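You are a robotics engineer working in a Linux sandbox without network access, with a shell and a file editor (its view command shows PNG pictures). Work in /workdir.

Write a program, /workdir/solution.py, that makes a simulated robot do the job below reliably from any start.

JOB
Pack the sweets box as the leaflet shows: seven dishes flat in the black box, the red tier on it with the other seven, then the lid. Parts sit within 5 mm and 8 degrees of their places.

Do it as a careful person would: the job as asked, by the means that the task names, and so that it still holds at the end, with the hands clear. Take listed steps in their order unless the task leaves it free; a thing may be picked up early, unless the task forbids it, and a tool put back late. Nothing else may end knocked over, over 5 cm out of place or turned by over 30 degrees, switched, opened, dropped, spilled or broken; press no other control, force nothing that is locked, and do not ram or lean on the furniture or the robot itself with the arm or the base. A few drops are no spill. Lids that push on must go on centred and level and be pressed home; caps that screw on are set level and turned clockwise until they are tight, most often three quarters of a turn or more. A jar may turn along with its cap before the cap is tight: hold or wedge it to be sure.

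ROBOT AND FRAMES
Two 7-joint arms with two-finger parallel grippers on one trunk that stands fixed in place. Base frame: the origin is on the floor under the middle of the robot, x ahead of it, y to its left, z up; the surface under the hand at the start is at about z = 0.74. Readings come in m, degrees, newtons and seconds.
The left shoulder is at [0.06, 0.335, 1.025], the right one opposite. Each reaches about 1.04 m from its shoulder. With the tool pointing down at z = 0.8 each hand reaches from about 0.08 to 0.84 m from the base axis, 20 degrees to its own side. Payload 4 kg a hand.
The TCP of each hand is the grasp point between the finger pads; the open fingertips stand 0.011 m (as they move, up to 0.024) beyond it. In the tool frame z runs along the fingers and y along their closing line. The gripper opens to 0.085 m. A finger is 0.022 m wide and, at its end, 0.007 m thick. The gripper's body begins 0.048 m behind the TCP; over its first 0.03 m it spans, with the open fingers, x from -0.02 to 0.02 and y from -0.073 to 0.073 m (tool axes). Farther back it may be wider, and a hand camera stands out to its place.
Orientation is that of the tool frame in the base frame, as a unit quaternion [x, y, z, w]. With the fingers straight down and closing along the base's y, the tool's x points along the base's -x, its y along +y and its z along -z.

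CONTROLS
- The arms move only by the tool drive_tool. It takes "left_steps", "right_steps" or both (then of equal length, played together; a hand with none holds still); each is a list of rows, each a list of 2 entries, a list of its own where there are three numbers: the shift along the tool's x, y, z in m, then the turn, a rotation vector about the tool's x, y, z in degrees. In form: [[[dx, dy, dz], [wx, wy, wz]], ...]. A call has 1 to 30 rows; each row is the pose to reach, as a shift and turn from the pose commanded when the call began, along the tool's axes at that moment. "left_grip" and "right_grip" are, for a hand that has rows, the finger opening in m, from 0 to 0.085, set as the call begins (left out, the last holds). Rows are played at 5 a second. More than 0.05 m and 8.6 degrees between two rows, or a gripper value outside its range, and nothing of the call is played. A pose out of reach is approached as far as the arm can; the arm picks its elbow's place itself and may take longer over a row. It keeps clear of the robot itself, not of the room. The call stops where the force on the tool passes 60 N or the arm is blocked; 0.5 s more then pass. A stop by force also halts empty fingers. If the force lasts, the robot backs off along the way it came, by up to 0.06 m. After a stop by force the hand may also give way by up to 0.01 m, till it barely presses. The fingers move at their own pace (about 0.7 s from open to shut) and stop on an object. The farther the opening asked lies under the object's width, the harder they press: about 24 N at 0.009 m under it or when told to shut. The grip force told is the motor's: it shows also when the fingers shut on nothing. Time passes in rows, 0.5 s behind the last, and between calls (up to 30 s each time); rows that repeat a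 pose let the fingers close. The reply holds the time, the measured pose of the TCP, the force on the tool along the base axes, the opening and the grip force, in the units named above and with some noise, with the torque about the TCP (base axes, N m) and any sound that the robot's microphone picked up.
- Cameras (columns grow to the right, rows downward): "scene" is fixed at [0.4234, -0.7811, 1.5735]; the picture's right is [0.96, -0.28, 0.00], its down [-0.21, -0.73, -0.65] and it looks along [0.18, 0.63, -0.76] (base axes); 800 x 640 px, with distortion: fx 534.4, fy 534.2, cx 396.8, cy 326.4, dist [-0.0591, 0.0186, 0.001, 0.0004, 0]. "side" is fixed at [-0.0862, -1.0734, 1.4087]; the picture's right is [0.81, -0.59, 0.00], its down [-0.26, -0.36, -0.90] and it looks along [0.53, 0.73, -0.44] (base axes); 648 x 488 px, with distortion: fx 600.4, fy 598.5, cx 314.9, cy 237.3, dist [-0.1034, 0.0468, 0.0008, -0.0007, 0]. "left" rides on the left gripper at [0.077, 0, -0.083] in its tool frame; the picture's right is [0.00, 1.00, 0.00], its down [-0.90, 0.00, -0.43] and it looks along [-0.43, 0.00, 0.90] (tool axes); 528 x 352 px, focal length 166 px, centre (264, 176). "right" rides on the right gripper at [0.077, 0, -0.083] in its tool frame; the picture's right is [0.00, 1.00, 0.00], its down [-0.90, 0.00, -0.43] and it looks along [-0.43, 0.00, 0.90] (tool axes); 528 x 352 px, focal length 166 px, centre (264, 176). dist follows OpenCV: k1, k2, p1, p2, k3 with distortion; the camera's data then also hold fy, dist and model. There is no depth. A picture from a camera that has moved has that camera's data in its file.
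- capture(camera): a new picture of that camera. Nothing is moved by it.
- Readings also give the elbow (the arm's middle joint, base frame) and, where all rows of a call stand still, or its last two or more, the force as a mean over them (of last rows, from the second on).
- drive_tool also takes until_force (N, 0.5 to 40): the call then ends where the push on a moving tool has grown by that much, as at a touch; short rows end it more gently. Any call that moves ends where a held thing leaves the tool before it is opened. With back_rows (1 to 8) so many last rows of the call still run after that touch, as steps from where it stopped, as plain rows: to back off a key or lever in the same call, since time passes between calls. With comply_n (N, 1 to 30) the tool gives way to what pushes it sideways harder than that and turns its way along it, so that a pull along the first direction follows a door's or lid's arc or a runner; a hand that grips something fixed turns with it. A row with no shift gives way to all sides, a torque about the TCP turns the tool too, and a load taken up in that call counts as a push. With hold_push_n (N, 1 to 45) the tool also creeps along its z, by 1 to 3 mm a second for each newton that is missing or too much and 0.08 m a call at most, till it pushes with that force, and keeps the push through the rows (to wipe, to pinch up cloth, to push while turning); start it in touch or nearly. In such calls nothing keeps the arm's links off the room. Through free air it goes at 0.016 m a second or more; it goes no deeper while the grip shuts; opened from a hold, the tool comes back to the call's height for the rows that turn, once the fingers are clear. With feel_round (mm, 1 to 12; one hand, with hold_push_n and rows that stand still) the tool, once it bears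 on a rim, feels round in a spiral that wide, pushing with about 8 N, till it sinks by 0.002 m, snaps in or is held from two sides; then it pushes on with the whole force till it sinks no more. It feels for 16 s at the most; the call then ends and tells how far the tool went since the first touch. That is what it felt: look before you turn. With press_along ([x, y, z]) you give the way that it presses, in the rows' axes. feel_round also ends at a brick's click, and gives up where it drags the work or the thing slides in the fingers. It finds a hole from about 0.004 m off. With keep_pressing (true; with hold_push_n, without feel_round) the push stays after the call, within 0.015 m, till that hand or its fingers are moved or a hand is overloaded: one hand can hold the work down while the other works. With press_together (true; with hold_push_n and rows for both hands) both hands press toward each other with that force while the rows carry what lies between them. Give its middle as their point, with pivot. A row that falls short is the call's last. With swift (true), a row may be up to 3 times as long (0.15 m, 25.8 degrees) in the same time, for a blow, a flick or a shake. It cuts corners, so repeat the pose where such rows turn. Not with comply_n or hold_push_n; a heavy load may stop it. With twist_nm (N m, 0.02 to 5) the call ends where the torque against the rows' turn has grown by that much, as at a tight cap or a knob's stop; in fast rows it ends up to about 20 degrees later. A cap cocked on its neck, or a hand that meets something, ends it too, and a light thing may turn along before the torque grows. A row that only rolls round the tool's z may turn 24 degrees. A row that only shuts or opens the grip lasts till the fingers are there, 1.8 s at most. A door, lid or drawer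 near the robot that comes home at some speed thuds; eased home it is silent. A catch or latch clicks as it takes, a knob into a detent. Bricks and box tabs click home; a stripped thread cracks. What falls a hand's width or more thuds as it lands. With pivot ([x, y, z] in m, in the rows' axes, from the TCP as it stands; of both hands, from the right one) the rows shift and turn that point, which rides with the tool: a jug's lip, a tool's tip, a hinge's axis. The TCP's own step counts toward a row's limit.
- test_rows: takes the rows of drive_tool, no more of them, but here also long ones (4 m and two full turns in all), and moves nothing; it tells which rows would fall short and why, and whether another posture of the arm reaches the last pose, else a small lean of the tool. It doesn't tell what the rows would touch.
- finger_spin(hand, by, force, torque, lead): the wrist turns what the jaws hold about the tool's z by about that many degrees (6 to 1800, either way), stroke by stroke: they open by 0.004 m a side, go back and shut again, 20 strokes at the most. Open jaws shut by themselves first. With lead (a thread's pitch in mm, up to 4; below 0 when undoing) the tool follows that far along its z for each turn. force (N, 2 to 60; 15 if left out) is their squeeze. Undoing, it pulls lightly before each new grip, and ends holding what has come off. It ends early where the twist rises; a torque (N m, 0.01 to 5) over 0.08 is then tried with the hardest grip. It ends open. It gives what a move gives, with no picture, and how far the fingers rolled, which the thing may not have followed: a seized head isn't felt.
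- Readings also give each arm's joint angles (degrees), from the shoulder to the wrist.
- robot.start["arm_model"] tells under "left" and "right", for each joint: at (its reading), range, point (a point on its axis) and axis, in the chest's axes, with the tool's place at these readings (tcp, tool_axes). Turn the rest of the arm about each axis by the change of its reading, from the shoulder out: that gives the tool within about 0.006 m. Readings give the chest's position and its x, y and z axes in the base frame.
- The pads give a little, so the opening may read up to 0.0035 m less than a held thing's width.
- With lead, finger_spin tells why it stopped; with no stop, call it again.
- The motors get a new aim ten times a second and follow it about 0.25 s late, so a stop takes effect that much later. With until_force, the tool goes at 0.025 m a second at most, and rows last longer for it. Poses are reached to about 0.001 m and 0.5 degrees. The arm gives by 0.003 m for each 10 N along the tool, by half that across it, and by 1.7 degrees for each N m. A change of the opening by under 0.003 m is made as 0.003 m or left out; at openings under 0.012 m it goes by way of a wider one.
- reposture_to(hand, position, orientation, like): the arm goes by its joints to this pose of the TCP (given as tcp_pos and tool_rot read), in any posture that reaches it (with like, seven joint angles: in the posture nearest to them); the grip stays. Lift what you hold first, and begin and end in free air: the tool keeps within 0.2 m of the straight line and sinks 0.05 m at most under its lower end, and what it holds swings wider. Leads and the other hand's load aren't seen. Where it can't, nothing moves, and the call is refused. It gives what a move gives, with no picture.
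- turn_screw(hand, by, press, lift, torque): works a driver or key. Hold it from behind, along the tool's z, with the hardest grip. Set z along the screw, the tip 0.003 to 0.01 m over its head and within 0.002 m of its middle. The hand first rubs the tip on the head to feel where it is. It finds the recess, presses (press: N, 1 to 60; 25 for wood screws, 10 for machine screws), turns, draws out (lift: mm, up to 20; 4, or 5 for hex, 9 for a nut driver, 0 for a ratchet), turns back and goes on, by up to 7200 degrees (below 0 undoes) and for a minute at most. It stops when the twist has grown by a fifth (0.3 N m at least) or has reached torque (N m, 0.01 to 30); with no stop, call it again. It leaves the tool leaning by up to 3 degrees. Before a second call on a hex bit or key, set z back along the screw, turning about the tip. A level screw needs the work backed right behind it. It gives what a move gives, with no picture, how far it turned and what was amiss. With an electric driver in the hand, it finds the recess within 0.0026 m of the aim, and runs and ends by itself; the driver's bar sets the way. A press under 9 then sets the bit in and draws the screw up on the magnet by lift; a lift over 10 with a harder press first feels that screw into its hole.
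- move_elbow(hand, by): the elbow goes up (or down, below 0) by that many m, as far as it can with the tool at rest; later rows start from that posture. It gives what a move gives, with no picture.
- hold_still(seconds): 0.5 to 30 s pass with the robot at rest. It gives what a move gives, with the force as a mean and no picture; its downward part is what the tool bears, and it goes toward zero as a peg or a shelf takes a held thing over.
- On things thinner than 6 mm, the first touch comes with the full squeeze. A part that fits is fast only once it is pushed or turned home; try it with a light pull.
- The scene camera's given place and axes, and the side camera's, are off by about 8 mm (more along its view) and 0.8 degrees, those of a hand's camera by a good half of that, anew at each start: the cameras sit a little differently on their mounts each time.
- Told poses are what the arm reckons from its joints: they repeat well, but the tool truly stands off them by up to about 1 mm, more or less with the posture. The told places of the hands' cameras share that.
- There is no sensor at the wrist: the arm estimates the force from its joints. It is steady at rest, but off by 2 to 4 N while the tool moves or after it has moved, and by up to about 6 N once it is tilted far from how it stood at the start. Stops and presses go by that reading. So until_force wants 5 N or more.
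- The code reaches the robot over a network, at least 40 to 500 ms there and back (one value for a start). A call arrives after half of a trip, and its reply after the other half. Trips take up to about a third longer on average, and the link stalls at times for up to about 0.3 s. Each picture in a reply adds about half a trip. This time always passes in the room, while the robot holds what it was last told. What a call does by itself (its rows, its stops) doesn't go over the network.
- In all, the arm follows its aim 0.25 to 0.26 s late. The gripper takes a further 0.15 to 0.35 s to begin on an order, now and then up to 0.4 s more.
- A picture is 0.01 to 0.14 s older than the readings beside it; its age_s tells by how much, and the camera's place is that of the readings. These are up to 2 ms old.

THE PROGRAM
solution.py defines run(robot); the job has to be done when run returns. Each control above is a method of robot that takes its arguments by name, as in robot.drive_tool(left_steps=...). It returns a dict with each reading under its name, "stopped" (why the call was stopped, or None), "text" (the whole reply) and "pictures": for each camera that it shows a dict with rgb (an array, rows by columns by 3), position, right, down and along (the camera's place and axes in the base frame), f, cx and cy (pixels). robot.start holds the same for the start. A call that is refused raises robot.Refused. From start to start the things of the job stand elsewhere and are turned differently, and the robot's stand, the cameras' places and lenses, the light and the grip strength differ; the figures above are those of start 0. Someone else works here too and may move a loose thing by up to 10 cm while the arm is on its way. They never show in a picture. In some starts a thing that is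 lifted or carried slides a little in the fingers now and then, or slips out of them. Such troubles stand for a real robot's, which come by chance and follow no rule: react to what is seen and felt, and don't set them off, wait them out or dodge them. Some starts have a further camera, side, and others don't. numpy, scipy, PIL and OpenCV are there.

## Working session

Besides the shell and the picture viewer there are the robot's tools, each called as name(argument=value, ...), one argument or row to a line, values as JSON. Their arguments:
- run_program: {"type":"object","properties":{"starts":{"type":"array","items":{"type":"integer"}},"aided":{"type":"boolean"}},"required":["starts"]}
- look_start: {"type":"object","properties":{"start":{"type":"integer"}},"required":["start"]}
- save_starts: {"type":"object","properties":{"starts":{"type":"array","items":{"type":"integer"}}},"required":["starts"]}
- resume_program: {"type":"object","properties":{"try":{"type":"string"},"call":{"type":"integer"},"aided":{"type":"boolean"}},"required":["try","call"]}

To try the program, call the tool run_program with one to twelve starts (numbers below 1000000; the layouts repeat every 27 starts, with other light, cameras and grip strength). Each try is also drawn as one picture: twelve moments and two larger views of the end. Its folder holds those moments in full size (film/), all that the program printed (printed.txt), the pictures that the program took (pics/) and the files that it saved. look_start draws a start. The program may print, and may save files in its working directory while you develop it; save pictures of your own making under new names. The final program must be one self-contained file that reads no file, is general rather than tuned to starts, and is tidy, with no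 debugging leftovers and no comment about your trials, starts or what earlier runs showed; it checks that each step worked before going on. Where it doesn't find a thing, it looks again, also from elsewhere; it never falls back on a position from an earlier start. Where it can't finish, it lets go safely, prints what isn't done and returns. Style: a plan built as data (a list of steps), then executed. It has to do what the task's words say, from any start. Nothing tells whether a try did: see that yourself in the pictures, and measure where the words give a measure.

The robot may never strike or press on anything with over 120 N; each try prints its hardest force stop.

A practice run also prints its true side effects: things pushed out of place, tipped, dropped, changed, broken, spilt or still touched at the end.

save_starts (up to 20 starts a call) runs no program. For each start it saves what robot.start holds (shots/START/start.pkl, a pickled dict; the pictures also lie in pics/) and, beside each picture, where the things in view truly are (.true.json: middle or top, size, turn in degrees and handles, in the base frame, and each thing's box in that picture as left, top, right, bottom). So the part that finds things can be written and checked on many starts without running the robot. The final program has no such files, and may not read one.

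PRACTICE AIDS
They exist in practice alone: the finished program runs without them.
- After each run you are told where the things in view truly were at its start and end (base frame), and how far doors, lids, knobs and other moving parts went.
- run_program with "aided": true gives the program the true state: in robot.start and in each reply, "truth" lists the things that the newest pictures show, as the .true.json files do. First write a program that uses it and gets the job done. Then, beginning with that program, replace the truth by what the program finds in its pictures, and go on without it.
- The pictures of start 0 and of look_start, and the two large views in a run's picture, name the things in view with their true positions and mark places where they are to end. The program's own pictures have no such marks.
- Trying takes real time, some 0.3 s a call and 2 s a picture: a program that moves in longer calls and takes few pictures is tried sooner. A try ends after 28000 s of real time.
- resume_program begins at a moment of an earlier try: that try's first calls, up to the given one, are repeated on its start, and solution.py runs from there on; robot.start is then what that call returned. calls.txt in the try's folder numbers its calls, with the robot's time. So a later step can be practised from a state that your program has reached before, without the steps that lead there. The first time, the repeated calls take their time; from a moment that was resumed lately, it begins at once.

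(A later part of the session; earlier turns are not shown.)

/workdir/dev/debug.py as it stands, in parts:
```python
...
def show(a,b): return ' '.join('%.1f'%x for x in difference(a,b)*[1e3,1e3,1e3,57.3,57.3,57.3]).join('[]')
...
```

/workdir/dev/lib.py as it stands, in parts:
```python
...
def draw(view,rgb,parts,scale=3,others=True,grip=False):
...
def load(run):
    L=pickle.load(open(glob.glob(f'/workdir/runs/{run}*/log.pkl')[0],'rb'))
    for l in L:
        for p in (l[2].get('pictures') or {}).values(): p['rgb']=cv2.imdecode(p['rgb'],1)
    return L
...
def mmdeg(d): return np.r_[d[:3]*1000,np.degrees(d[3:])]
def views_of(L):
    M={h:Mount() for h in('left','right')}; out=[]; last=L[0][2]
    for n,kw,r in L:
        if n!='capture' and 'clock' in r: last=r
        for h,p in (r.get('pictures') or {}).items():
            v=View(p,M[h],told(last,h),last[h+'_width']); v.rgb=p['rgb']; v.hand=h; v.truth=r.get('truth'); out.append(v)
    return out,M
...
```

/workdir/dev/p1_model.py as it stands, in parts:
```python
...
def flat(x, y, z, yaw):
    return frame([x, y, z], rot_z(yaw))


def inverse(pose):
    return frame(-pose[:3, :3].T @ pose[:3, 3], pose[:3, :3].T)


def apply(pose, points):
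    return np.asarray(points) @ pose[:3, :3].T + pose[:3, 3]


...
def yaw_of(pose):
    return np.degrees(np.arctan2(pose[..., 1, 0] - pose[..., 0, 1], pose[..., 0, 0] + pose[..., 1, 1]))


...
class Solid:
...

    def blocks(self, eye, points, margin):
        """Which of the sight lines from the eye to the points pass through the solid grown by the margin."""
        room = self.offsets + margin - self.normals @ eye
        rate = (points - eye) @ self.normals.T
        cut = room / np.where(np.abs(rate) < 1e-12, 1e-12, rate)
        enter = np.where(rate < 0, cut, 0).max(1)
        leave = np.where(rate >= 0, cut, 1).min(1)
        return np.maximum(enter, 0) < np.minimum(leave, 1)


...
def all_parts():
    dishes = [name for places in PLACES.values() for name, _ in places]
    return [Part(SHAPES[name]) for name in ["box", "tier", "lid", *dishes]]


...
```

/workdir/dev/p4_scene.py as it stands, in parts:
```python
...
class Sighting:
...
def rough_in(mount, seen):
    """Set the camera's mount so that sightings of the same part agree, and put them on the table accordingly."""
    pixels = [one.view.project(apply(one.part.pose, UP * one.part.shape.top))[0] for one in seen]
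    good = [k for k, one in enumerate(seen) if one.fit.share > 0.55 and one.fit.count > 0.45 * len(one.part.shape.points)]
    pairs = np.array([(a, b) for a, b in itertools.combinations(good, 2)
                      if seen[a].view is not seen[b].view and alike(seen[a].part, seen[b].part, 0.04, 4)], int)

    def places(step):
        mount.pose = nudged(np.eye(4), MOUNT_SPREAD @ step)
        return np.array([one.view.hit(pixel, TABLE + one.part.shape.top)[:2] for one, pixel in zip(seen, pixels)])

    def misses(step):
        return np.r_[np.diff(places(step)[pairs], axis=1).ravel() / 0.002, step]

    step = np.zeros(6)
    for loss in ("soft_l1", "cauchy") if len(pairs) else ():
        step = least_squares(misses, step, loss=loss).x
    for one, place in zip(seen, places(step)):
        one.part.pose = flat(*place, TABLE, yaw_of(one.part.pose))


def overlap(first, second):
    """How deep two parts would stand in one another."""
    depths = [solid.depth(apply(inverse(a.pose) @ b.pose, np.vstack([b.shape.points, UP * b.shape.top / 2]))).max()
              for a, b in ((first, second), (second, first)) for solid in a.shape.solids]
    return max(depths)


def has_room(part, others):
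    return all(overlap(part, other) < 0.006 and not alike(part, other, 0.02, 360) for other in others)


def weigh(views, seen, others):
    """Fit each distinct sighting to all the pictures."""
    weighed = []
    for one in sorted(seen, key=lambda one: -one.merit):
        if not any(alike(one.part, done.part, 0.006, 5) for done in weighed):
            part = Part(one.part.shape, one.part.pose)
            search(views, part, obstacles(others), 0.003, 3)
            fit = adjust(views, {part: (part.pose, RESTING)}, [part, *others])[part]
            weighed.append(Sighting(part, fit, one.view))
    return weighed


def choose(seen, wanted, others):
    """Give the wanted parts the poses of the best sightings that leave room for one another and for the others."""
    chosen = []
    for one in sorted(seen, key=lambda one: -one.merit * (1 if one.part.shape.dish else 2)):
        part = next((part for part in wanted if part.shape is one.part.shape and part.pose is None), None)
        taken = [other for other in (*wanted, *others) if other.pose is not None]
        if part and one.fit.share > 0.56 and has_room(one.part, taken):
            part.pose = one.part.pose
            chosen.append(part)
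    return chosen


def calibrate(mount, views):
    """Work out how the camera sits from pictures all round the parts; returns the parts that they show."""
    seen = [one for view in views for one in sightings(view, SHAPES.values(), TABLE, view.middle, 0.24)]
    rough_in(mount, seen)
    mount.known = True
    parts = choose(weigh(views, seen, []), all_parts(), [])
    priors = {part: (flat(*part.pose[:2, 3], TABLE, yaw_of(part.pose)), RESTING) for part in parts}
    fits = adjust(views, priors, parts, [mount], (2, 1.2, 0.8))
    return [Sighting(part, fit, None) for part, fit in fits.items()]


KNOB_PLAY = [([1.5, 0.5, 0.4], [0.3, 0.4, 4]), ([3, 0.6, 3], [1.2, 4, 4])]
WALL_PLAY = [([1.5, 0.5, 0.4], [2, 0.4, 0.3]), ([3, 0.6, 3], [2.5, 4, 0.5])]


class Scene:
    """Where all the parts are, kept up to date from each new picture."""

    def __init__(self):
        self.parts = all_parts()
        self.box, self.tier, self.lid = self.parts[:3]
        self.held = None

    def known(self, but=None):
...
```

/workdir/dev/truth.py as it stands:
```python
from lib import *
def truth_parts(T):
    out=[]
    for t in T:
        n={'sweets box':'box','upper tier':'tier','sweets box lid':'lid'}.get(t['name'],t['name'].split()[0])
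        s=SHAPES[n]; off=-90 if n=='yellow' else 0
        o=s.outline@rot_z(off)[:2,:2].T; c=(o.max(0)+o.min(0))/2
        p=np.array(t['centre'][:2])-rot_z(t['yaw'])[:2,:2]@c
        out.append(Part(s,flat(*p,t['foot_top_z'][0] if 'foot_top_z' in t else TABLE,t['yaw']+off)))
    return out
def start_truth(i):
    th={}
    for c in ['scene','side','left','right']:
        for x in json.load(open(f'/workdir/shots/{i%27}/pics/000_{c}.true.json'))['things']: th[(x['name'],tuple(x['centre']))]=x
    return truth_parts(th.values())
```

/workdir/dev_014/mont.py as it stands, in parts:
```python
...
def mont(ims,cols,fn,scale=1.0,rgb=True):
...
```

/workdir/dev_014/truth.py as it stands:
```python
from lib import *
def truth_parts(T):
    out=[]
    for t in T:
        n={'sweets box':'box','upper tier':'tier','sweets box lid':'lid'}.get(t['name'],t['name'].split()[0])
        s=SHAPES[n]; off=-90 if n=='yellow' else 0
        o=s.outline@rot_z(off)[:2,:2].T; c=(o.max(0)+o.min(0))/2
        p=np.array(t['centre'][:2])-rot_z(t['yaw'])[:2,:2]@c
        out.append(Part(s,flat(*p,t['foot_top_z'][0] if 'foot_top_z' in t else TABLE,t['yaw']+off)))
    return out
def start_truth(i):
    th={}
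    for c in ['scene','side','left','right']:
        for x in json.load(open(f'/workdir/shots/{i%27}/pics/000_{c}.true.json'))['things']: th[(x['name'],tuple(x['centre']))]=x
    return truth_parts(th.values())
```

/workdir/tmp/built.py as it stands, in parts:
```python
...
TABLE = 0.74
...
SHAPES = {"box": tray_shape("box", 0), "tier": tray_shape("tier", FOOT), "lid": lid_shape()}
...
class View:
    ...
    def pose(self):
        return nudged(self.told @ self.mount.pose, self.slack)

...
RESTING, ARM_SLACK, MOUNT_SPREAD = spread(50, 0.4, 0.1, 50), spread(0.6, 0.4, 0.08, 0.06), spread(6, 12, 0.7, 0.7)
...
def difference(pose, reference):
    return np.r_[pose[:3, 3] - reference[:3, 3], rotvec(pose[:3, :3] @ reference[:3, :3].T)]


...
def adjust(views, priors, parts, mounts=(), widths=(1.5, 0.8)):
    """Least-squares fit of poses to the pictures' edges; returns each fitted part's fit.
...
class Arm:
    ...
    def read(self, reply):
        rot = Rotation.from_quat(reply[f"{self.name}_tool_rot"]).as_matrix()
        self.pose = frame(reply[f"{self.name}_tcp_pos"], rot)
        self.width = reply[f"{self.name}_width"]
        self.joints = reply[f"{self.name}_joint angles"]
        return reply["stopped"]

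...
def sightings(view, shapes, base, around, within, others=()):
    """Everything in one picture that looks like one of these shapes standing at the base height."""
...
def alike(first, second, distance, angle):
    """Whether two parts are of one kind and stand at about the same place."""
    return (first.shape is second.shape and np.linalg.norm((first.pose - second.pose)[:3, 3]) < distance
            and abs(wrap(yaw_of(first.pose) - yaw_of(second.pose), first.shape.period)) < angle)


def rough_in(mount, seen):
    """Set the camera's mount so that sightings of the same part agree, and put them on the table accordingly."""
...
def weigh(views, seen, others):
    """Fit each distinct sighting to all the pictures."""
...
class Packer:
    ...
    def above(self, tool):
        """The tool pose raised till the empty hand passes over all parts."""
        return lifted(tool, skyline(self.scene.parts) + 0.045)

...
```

```bash
cd /workdir && cat > tmp/q.py <<'EOF'
import sys; sys.path.insert(0,'dev')
from truth import *
cv2.setNumThreads(1)
L=load(sys.argv[1]); T=start_truth(int(sys.argv[1].split('start')[1])); V,M=views_of(L); h=sys.argv[2]
vs=[v for v in V[2:] if v.hand==h][:7]; ims=[]
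seen=[]
for v in vs:
    s=sightings(v,SHAPES.values(),TABLE,v.middle,0.24); seen+=s
    print([(o.part.name,round(o.fit.share,2),o.fit.count,'T' if any(alike(q,o.part,0.03,6) for q in T) else 'F') for o in s])
    ims.append(draw(v,v.rgb,[o.part for o in s],1.25))
rough_in(M[h],seen); print('rough',mmdeg(difference(M[h].pose,np.eye(4)))); M[h].known=True
for w in sorted(weigh(vs,seen,[]),key=lambda w:-w.merit): print(w.part.name,'%.2f %d %.0f'%(w.fit.share,w.fit.count,w.merit),w.part.pose[:2,3],'T' if any(alike(q,w.part,0.008,6) for q in T) else 'F')
mont(ims,3,'tmp/m1.png'); print('ok')
EOF
OMP_NUM_THREADS=1 python3 tmp/q.py 015_start4 right 2>&1 | sed 's/np.float64//g'
```

```text
[('tier', (0.5), 153, 'F'), ('red', (0.56), 177, 'F'), ('purple', (0.85), 159, 'T'), ('purple', (0.95), 186, 'T'), ('teal', (0.9), 179, 'T'), ('teal', (0.5), 177, 'F'), ('pink', (0.9), 152, 'T'), ('pink', (0.82), 89, 'T'), ('pink', (0.53), 167, 'T'), ('orange', (0.92), 178, 'F')]
[('red', (0.7), 319, 'F'), ('red', (0.7), 340, 'F'), ('red', (0.57), 329, 'F'), ('red', (0.54), 329, 'F'), ('white', (0.66), 65, 'F'), ('teal', (0.91), 95, 'T'), ('teal', (0.66), 100, 'F'), ('teal', (0.57), 89, 'F')]
[('tier', (0.73), 250, 'T'), ('lid', (0.96), 153, 'T'), ('lid', (0.77), 110, 'F'), ('lid', (0.56), 149, 'T'), ('red', (0.62), 212, 'F'), ('red', (0.53), 255, 'F'), ('red', (0.71), 298, 'F'), ('red', (0.65), 329, 'F'), ('green', (0.69), 216, 'T'), ('yellow', (0.86), 146, 'T'), ('yellow', (0.53), 141, 'F'), ('yellow', (0.48), 108, 'T'), ('white', (0.66), 42, 'F'), ('orange', (0.54), 192, 'F'), ('orange', (0.53), 178, 'F'), ('orange', (0.49), 192, 'F'), ('orange', (0.54), 192, 'F')]
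[('lid', (0.96), 153, 'T'), ('lid', (0.55), 153, 'T'), ('lid', (0.57), 153, 'T'), ('lid', (0.51), 153, 'T'), ('red', (0.66), 319, 'F'), ('red', (0.59), 319, 'F'), ('red', (0.52), 319, 'F'), ('red', (0.49), 319, 'F'), ('pink', (0.95), 124, 'T'), ('orange', (0.49), 192, 'F'), ('orange', (0.51), 178, 'F'), ('orange', (0.5), 192, 'F')]
[('tier', (0.56), 133, 'F'), ('red', (0.64), 165, 'F'), ('red', (0.55), 213, 'F'), ('red', (0.55), 208, 'F'), ('yellow', (0.48), 146, 'F'), ('yellow', (0.55), 146, 'F'), ('white', (0.49), 64, 'F'), ('white', (0.54), 61, 'F'), ('purple', (0.94), 148, 'T'), ('purple', (0.64), 43, 'F'), ('teal', (0.76), 176, 'T'), ('teal', (0.96), 73, 'T'), ('teal', (0.78), 66, 'F'), ('teal', (0.67), 72, 'F'), ('pink', (0.59), 146, 'T'), ('pink', (0.49), 99, 'F'), ('orange', (0.82), 164, 'F')]
[('red', (0.54), 113, 'F'), ('red', (0.54), 114, 'F'), ('white', (0.54), 66, 'F'), ('purple', (0.93), 85, 'T'), ('purple', (0.65), 98, 'T'), ('purple', (0.68), 77, 'F'), ('purple', (0.61), 68, 'T'), ('teal', (0.84), 188, 'T'), ('pink', (0.88), 132, 'T'), ('pink', (0.51), 167, 'T'), ('pink', (0.52), 160, 'F'), ('pink', (0.61), 116, 'F')]
[('tier', (0.69), 98, 'F'), ('tier', (0.59), 157, 'F'), ('tier', (0.56), 124, 'F'), ('lid', (0.74), 151, 'T'), ('lid', (0.61), 128, 'T'), ('red', (0.5), 301, 'F'), ('red', (0.53), 319, 'F'), ('red', (0.52), 319, 'F'), ('yellow', (0.52), 105, 'F'), ('yellow', (0.57), 44, 'F'), ('yellow', (0.5), 75, 'F'), ('purple', (0.92), 132, 'T'), ('teal', (0.9), 145, 'T'), ('orange', (0.97), 77, 'F')]
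rough [ -2.919  -1.233 -19.43   -0.157   0.211   0.614]
teal 0.83 471 155 [ 0.427 -0.375] T
teal 0.83 467 153 [ 0.427 -0.375] T
lid 0.72 554 122 [ 0.806 -0.164] T
lid 0.72 552 121 [ 0.807 -0.16 ] T
red 0.58 1588 119 [ 0.744 -0.205] F
red 0.58 1378 104 [ 0.843 -0.209] F
purple 0.64 718 102 [ 0.666 -0.381] T
red 0.57 1421 98 [ 0.751 -0.115] F
orange 0.68 536 96 [ 0.557 -0.257] F
red 0.56 1379 85 [ 0.751 -0.116] F
red 0.55 1514 79 [ 0.752 -0.211] F
pink 0.60 777 75 [ 0.8   -0.351] T
lid 0.61 583 63 [ 0.795 -0.158] T
red 0.55 1235 62 [ 0.844 -0.114] F
purple 0.58 724 61 [ 0.668 -0.382] T
tier 0.58 781 59 [0.836 0.053] T
yellow 0.84 146 50 [0.591 0.232] F
lid 0.58 591 50 [ 0.795 -0.169] F
lid 0.58 591 46 [ 0.795 -0.169] T
teal 0.58 534 41 [ 0.552 -0.138] T
teal 0.57 543 37 [ 0.551 -0.146] T
green 0.67 216 36 [0.693 0.198] F
purple 0.57 456 30 [ 0.437 -0.23 ] T
purple 0.54 462 17 [ 0.438 -0.236] T
pink 0.52 777 16 [ 0.804 -0.358] F
yellow 0.46 141 -6 [0.604 0.222] F
yellow 0.39 146 -16 [0.573 0.22 ] F
teal 0.46 467 -18 [ 0.43  -0.362] F
lid 0.46 540 -22 [ 0.805 -0.149] F
pink 0.43 533 -36 [ 0.529 -0.442] T
pink 0.45 777 -37 [ 0.807 -0.371] F
orange 0.45 774 -37 [ 0.818 -0.153] F
yellow 0.38 373 -45 [ 0.49 -0.05] F
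orange 0.41 556 -49 [ 0.56  -0.261] F
yellow 0.35 363 -54 [ 0.498 -0.051] F
lid 0.34 338 -55 [0.886 0.084] F
red 0.46 1297 -55 [ 0.854 -0.186] F
red 0.46 1307 -55 [ 0.782 -0.118] F
lid 0.39 530 -59 [ 0.805 -0.124] F
red 0.46 1518 -66 [ 0.739 -0.173] F
red 0.46 1525 -67 [ 0.74  -0.182] F
yellow 0.32 380 -69 [ 0.513 -0.052] F
orange 0.41 754 -70 [ 0.8   -0.147] F
orange 0.41 804 -73 [ 0.819 -0.168] F
red 0.45 1438 -75 [ 0.808 -0.208] F
yellow 0.29 358 -76 [ 0.501 -0.027] F
teal 0.33 469 -80 [ 0.41  -0.384] F
red 0.45 1512 -82 [ 0.739 -0.13 ] F
orange 0.40 826 -86 [ 0.778 -0.151] F
yellow 0.29 415 -86 [ 0.473 -0.048] F
orange 0.39 799 -87 [ 0.807 -0.151] F
pink 0.39 777 -88 [ 0.796 -0.352] T
orange 0.39 851 -95 [ 0.79  -0.184] F
orange 0.38 832 -99 [ 0.817 -0.159] F
lid 0.32 583 -105 [ 0.781 -0.166] F
pink 0.34 805 -129 [ 0.798 -0.365] F
pink 0.33 785 -131 [ 0.803 -0.348] F
white 0.15 371 -131 [0.598 0.107] F
red 0.42 1616 -135 [ 0.734 -0.185] F
teal 0.25 557 -138 [ 0.563 -0.157] F
white 0.13 385 -141 [ 0.373 -0.266] F
white 0.16 437 -149 [ 0.415 -0.051] F
white 0.19 474 -149 [ 0.317 -0.503] F
white 0.14 446 -159 [ 0.472 -0.261] F
teal 0.24 622 -164 [ 0.561 -0.17 ] F
pink 0.31 910 -176 [ 0.726 -0.214] F
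tier 0.22 700 -198 [0.777 0.079] F
tier 0.21 732 -210 [0.795 0.076] F
purple 0.21 763 -221 [ 0.655 -0.389] F
purple 0.18 700 -222 [ 0.719 -0.402] F
purple 0.19 747 -231 [ 0.676 -0.355] F
tier 0.31 1658 -309 [ 0.776 -0.153] F
red 0.23 1410 -376 [ 0.811 -0.296] F
tier 0.27 1673 -393 [ 0.773 -0.21 ] F
red 0.21 1504 -441 [ 0.796 -0.295] F
tier 0.18 1584 -501 [ 0.8  -0.21] F
ok
```

View /workdir/tmp/m1.png

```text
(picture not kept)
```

```bash
cd /workdir && python3 - <<'EOF'
p='dev/p1_model.py'; s=open(p).read()
s=s.replace('''    def blocks(self, eye''','''    def plan_depth(self, points):
        """The same as seen from above."""
        return (self.offsets[:-2] - points @ self.normals[:-2].T).min(-1)

    def blocks(self, eye''')
open(p,'w').write(s)
p='dev/p4_scene.py'; s=open(p).read()
a=s.index("def overlap("); b=s.index("def has_room(")
s=s[:a]+'''def overlap(first, second):
    """How deep two parts would stand in one another."""
    depths = [0]
    for one, other in ((first, second), (second, first)):
        pose = inverse(one.pose) @ other.pose
        depths += [solid.plan_depth(apply(pose, other.shape.points)).max() for solid in one.shape.solids
                   if min(solid.high, pose[2, 3] + other.shape.top) - max(solid.low, pose[2, 3]) > 0.004]
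    return max(depths)


'''+s[b:]
s=s.replace("    good = [k for k, one in enumerate(seen) if one.fit.share > 0.55 and one.fit.count > 0.45 * len(one.part.shape.points)]\n","")
s=s.replace("itertools.combinations(good, 2)","itertools.combinations(range(len(seen)), 2)")
a=s.index("def calibrate("); b=s.index("KNOB_PLAY =")
s=s[:a]+'''def calibrate(mount, views):
    """Work out how the camera sits from pictures all round the parts; returns the parts that they show.

    The plainest sightings give a first mount, with which the other parts are then sought.
    """
    parts, found = all_parts(), []
    for first in (True, False):
        shapes = [shape for shape in SHAPES.values() if any(part.shape is shape and part.pose is None for part in parts)]
        seen = [one for view in views for one in sightings(view, shapes, TABLE, view.middle, 0.24, found)]
        if first:
            seen = [one for one in seen if one.fit.share > 0.73 and one.fit.count > 0.35 * len(one.part.shape.points)]
            rough_in(mount, seen)
            mount.known = True
        found += choose(weigh(views, seen, found), parts, [], 0.45 if first else 0.56)
        priors = {part: (flat(*part.pose[:2, 3], TABLE, yaw_of(part.pose)), RESTING) for part in found}
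        fits = adjust(views, priors, found, [mount], (3, 2, 1.2, 0.8) if first else (1.2, 0.8))
        for part in found:
            part.pose = part.pose if fits[part].share > 0.56 else None
        found = [part for part in found if part.pose is not None]
    return [Sighting(part, fits[part], None) for part in found]


'''+s[b:]
s=s.replace("def choose(seen, wanted, others):","def choose(seen, wanted, others, least=0.56):")
s=s.replace("one.fit.share > 0.56 and has_room","one.fit.share > least and has_room")
s=s.replace("        if not any(alike(one.part, done.part, 0.006, 5) for done in weighed):","        if has_room(one.part, others) and not any(alike(one.part, done.part, 0.006, 5) for done in weighed):")
open(p,'w').write(s)
EOF
cat > tmp/sv.py <<'EOF'
import sys; sys.path.insert(0,'dev')
from truth import *
cv2.setNumThreads(1)
for run in sys.argv[1:]:
    L=load(run); T=start_truth(int(run.split('start')[1])); V,M=views_of(L); seen=[]
    for h in('left','right'):
        vs=[v for v in V[2:] if v.hand==h][:7]; t=time.time()
        W=calibrate(M[h],vs); seen+=W; print(run,h,round(time.time()-t),mmdeg(difference(M[h].pose,np.eye(4))).round(2))
        o=''
        for w in sorted(W,key=lambda w:-w.merit):
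            m=[q for q in T if alike(q,w.part,0.008,4)]
            o+=' %s %.2f/%d %s;'%(w.part.name,w.fit.share,w.fit.count,'%.1f'%(np.linalg.norm((w.part.pose-m[0].pose)[:3,3])*1000) if m else '-' if w.part.name=='orange' else 'FALSE')
        print('  ',o)
    P=all_parts(); choose(seen,P,[]); print('   missing',[p.name for p in P if p.pose is None])
EOF
export OMP_NUM_THREADS=1; (python3 tmp/sv.py 015_start4 015_start0 014_start2 > tmp/o1 &  (sleep 1; python3 tmp/sv.py 015_start1 015_start5 > tmp/o2); wait); cat tmp/o1 tmp/o2
```

```text
015_start4 left 30 [-3.52 -1.39  8.18  0.08  0.33  0.21]
    red 0.92/1051 0.7; tier 0.85/998 1.0; green 0.81/1084 0.6; yellow 0.92/770 0.7; red 0.85/772 1.5; blue 0.90/647 0.6; white 0.85/610 1.3; yellow 0.79/477 0.7; box 0.64/846 1.1; lid 0.95/169 2.0; teal 0.88/154 0.7;
015_start4 right 30 [-1.29 -3.25 -8.07  0.24  0.12  0.24]
    pink 0.87/777 1.0; lid 0.93/603 1.3; tier 0.84/739 2.1; purple 0.84/720 0.4; orange 0.88/553 -; teal 0.84/587 0.5; teal 0.85/556 2.1; purple 0.82/477 1.8; box 0.60/724 0.7; yellow 0.86/146 3.2; green 0.69/216 3.2; blue 0.88/108 2.4; pink 0.57/569 0.5;
   missing []
015_start0 left 29 [ 1.36  0.37 -4.99  0.53 -0.1   0.06]
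    red 0.79/834 0.3; tier 0.71/1096 1.6; blue 0.80/680 1.1; green 0.72/939 0.9; yellow 0.82/612 1.4; white 0.78/682 0.3; red 0.70/922 2.3; yellow 0.78/508 2.2; box 0.71/544 0.9; lid 0.85/176 2.4;
015_start0 right 24 [ 2.27  3.14  6.96  0.18  0.22 -0.13]
    orange 0.92/929 -; pink 0.80/885 1.0; purple 0.81/778 1.5; purple 0.88/602 0.8; box 0.74/910 0.3; lid 0.92/503 1.8; teal 0.83/596 2.6; tier 0.82/556 1.7; pink 0.86/365 2.7; teal 0.83/325 1.1; blue 0.82/324 0.7; green 0.81/310 1.5;
   missing []
014_start2 left 27 [ 0.12  1.5  -8.61 -0.47  0.29 -0.23]
    tier 0.83/1299 1.5; red 0.89/873 2.2; red 0.85/960 1.3; green 0.78/1087 0.2; white 0.90/736 0.6; yellow 0.91/617 0.9; blue 0.87/521 0.9; box 0.67/1065 1.8; pink 0.85/397 1.5; yellow 0.94/290 0.2; lid 0.91/280 3.6; teal 0.72/332 2.0; orange 0.75/178 -;
014_start2 right 26 [-6.87 -0.06  0.09  0.15  0.03  0.16]
    orange 0.88/996 -; purple 0.87/867 3.1; teal 0.85/744 1.0; teal 0.88/660 2.2; pink 0.89/635 0.9; lid 0.85/509 2.9; pink 0.83/466 1.1; tier 0.81/424 2.0; box 0.72/535 0.9; purple 0.65/502 0.9;
   missing []
015_start1 left 32 [-3.54 -1.89 -7.42  0.11  0.25 -0.02]
    tier 0.78/1173 0.4; green 0.73/1079 1.2; red 0.71/1143 1.9; yellow 0.85/649 1.5; yellow 0.84/647 1.1; blue 0.83/635 0.4; red 0.78/731 0.4; white 0.85/548 0.2; box 0.64/701 1.5; lid 0.91/193 1.8; teal 0.81/165 2.2;
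015_start1 right 36 [ 1.37 -1.87 -4.6   0.01 -0.09  0.05]
    teal 0.81/943 0.9; pink 0.82/708 0.8; tier 0.78/652 1.7; purple 0.75/714 1.3; lid 0.79/589 1.2; box 0.64/909 0.6; purple 0.69/607 1.1; orange 0.68/533 -; teal 0.64/549 0.9; blue 0.80/133 1.7; green 0.63/216 2.7;
   missing ['pink']
015_start5 left 26 [ 0.02  1.14 11.8   0.27 -0.17 -0.24]
    red 0.84/875 1.3; red 0.85/808 0.4; tier 0.78/892 1.5; yellow 0.82/676 0.9; blue 0.82/646 1.2; green 0.70/992 0.8; white 0.80/561 0.3; yellow 0.81/472 0.1; box 0.73/432 1.1; lid 0.94/110 1.2; purple 0.56/52 FALSE;
015_start5 right 24 [-2.81 -0.76 -1.75 -0.22  0.47  0.51]
    teal 0.86/831 0.2; tier 0.87/807 2.0; lid 0.94/553 1.4; orange 0.87/622 -; purple 0.80/727 1.5; pink 0.93/486 1.0; box 0.70/993 1.1; teal 0.86/416 0.6; blue 0.84/402 1.4; purple 0.79/459 0.3; green 0.79/423 2.6; pink 0.76/443 1.4; red 0.90/254 2.5; yellow 0.86/186 2.3; white 0.93/150 2.5;
   missing []
```

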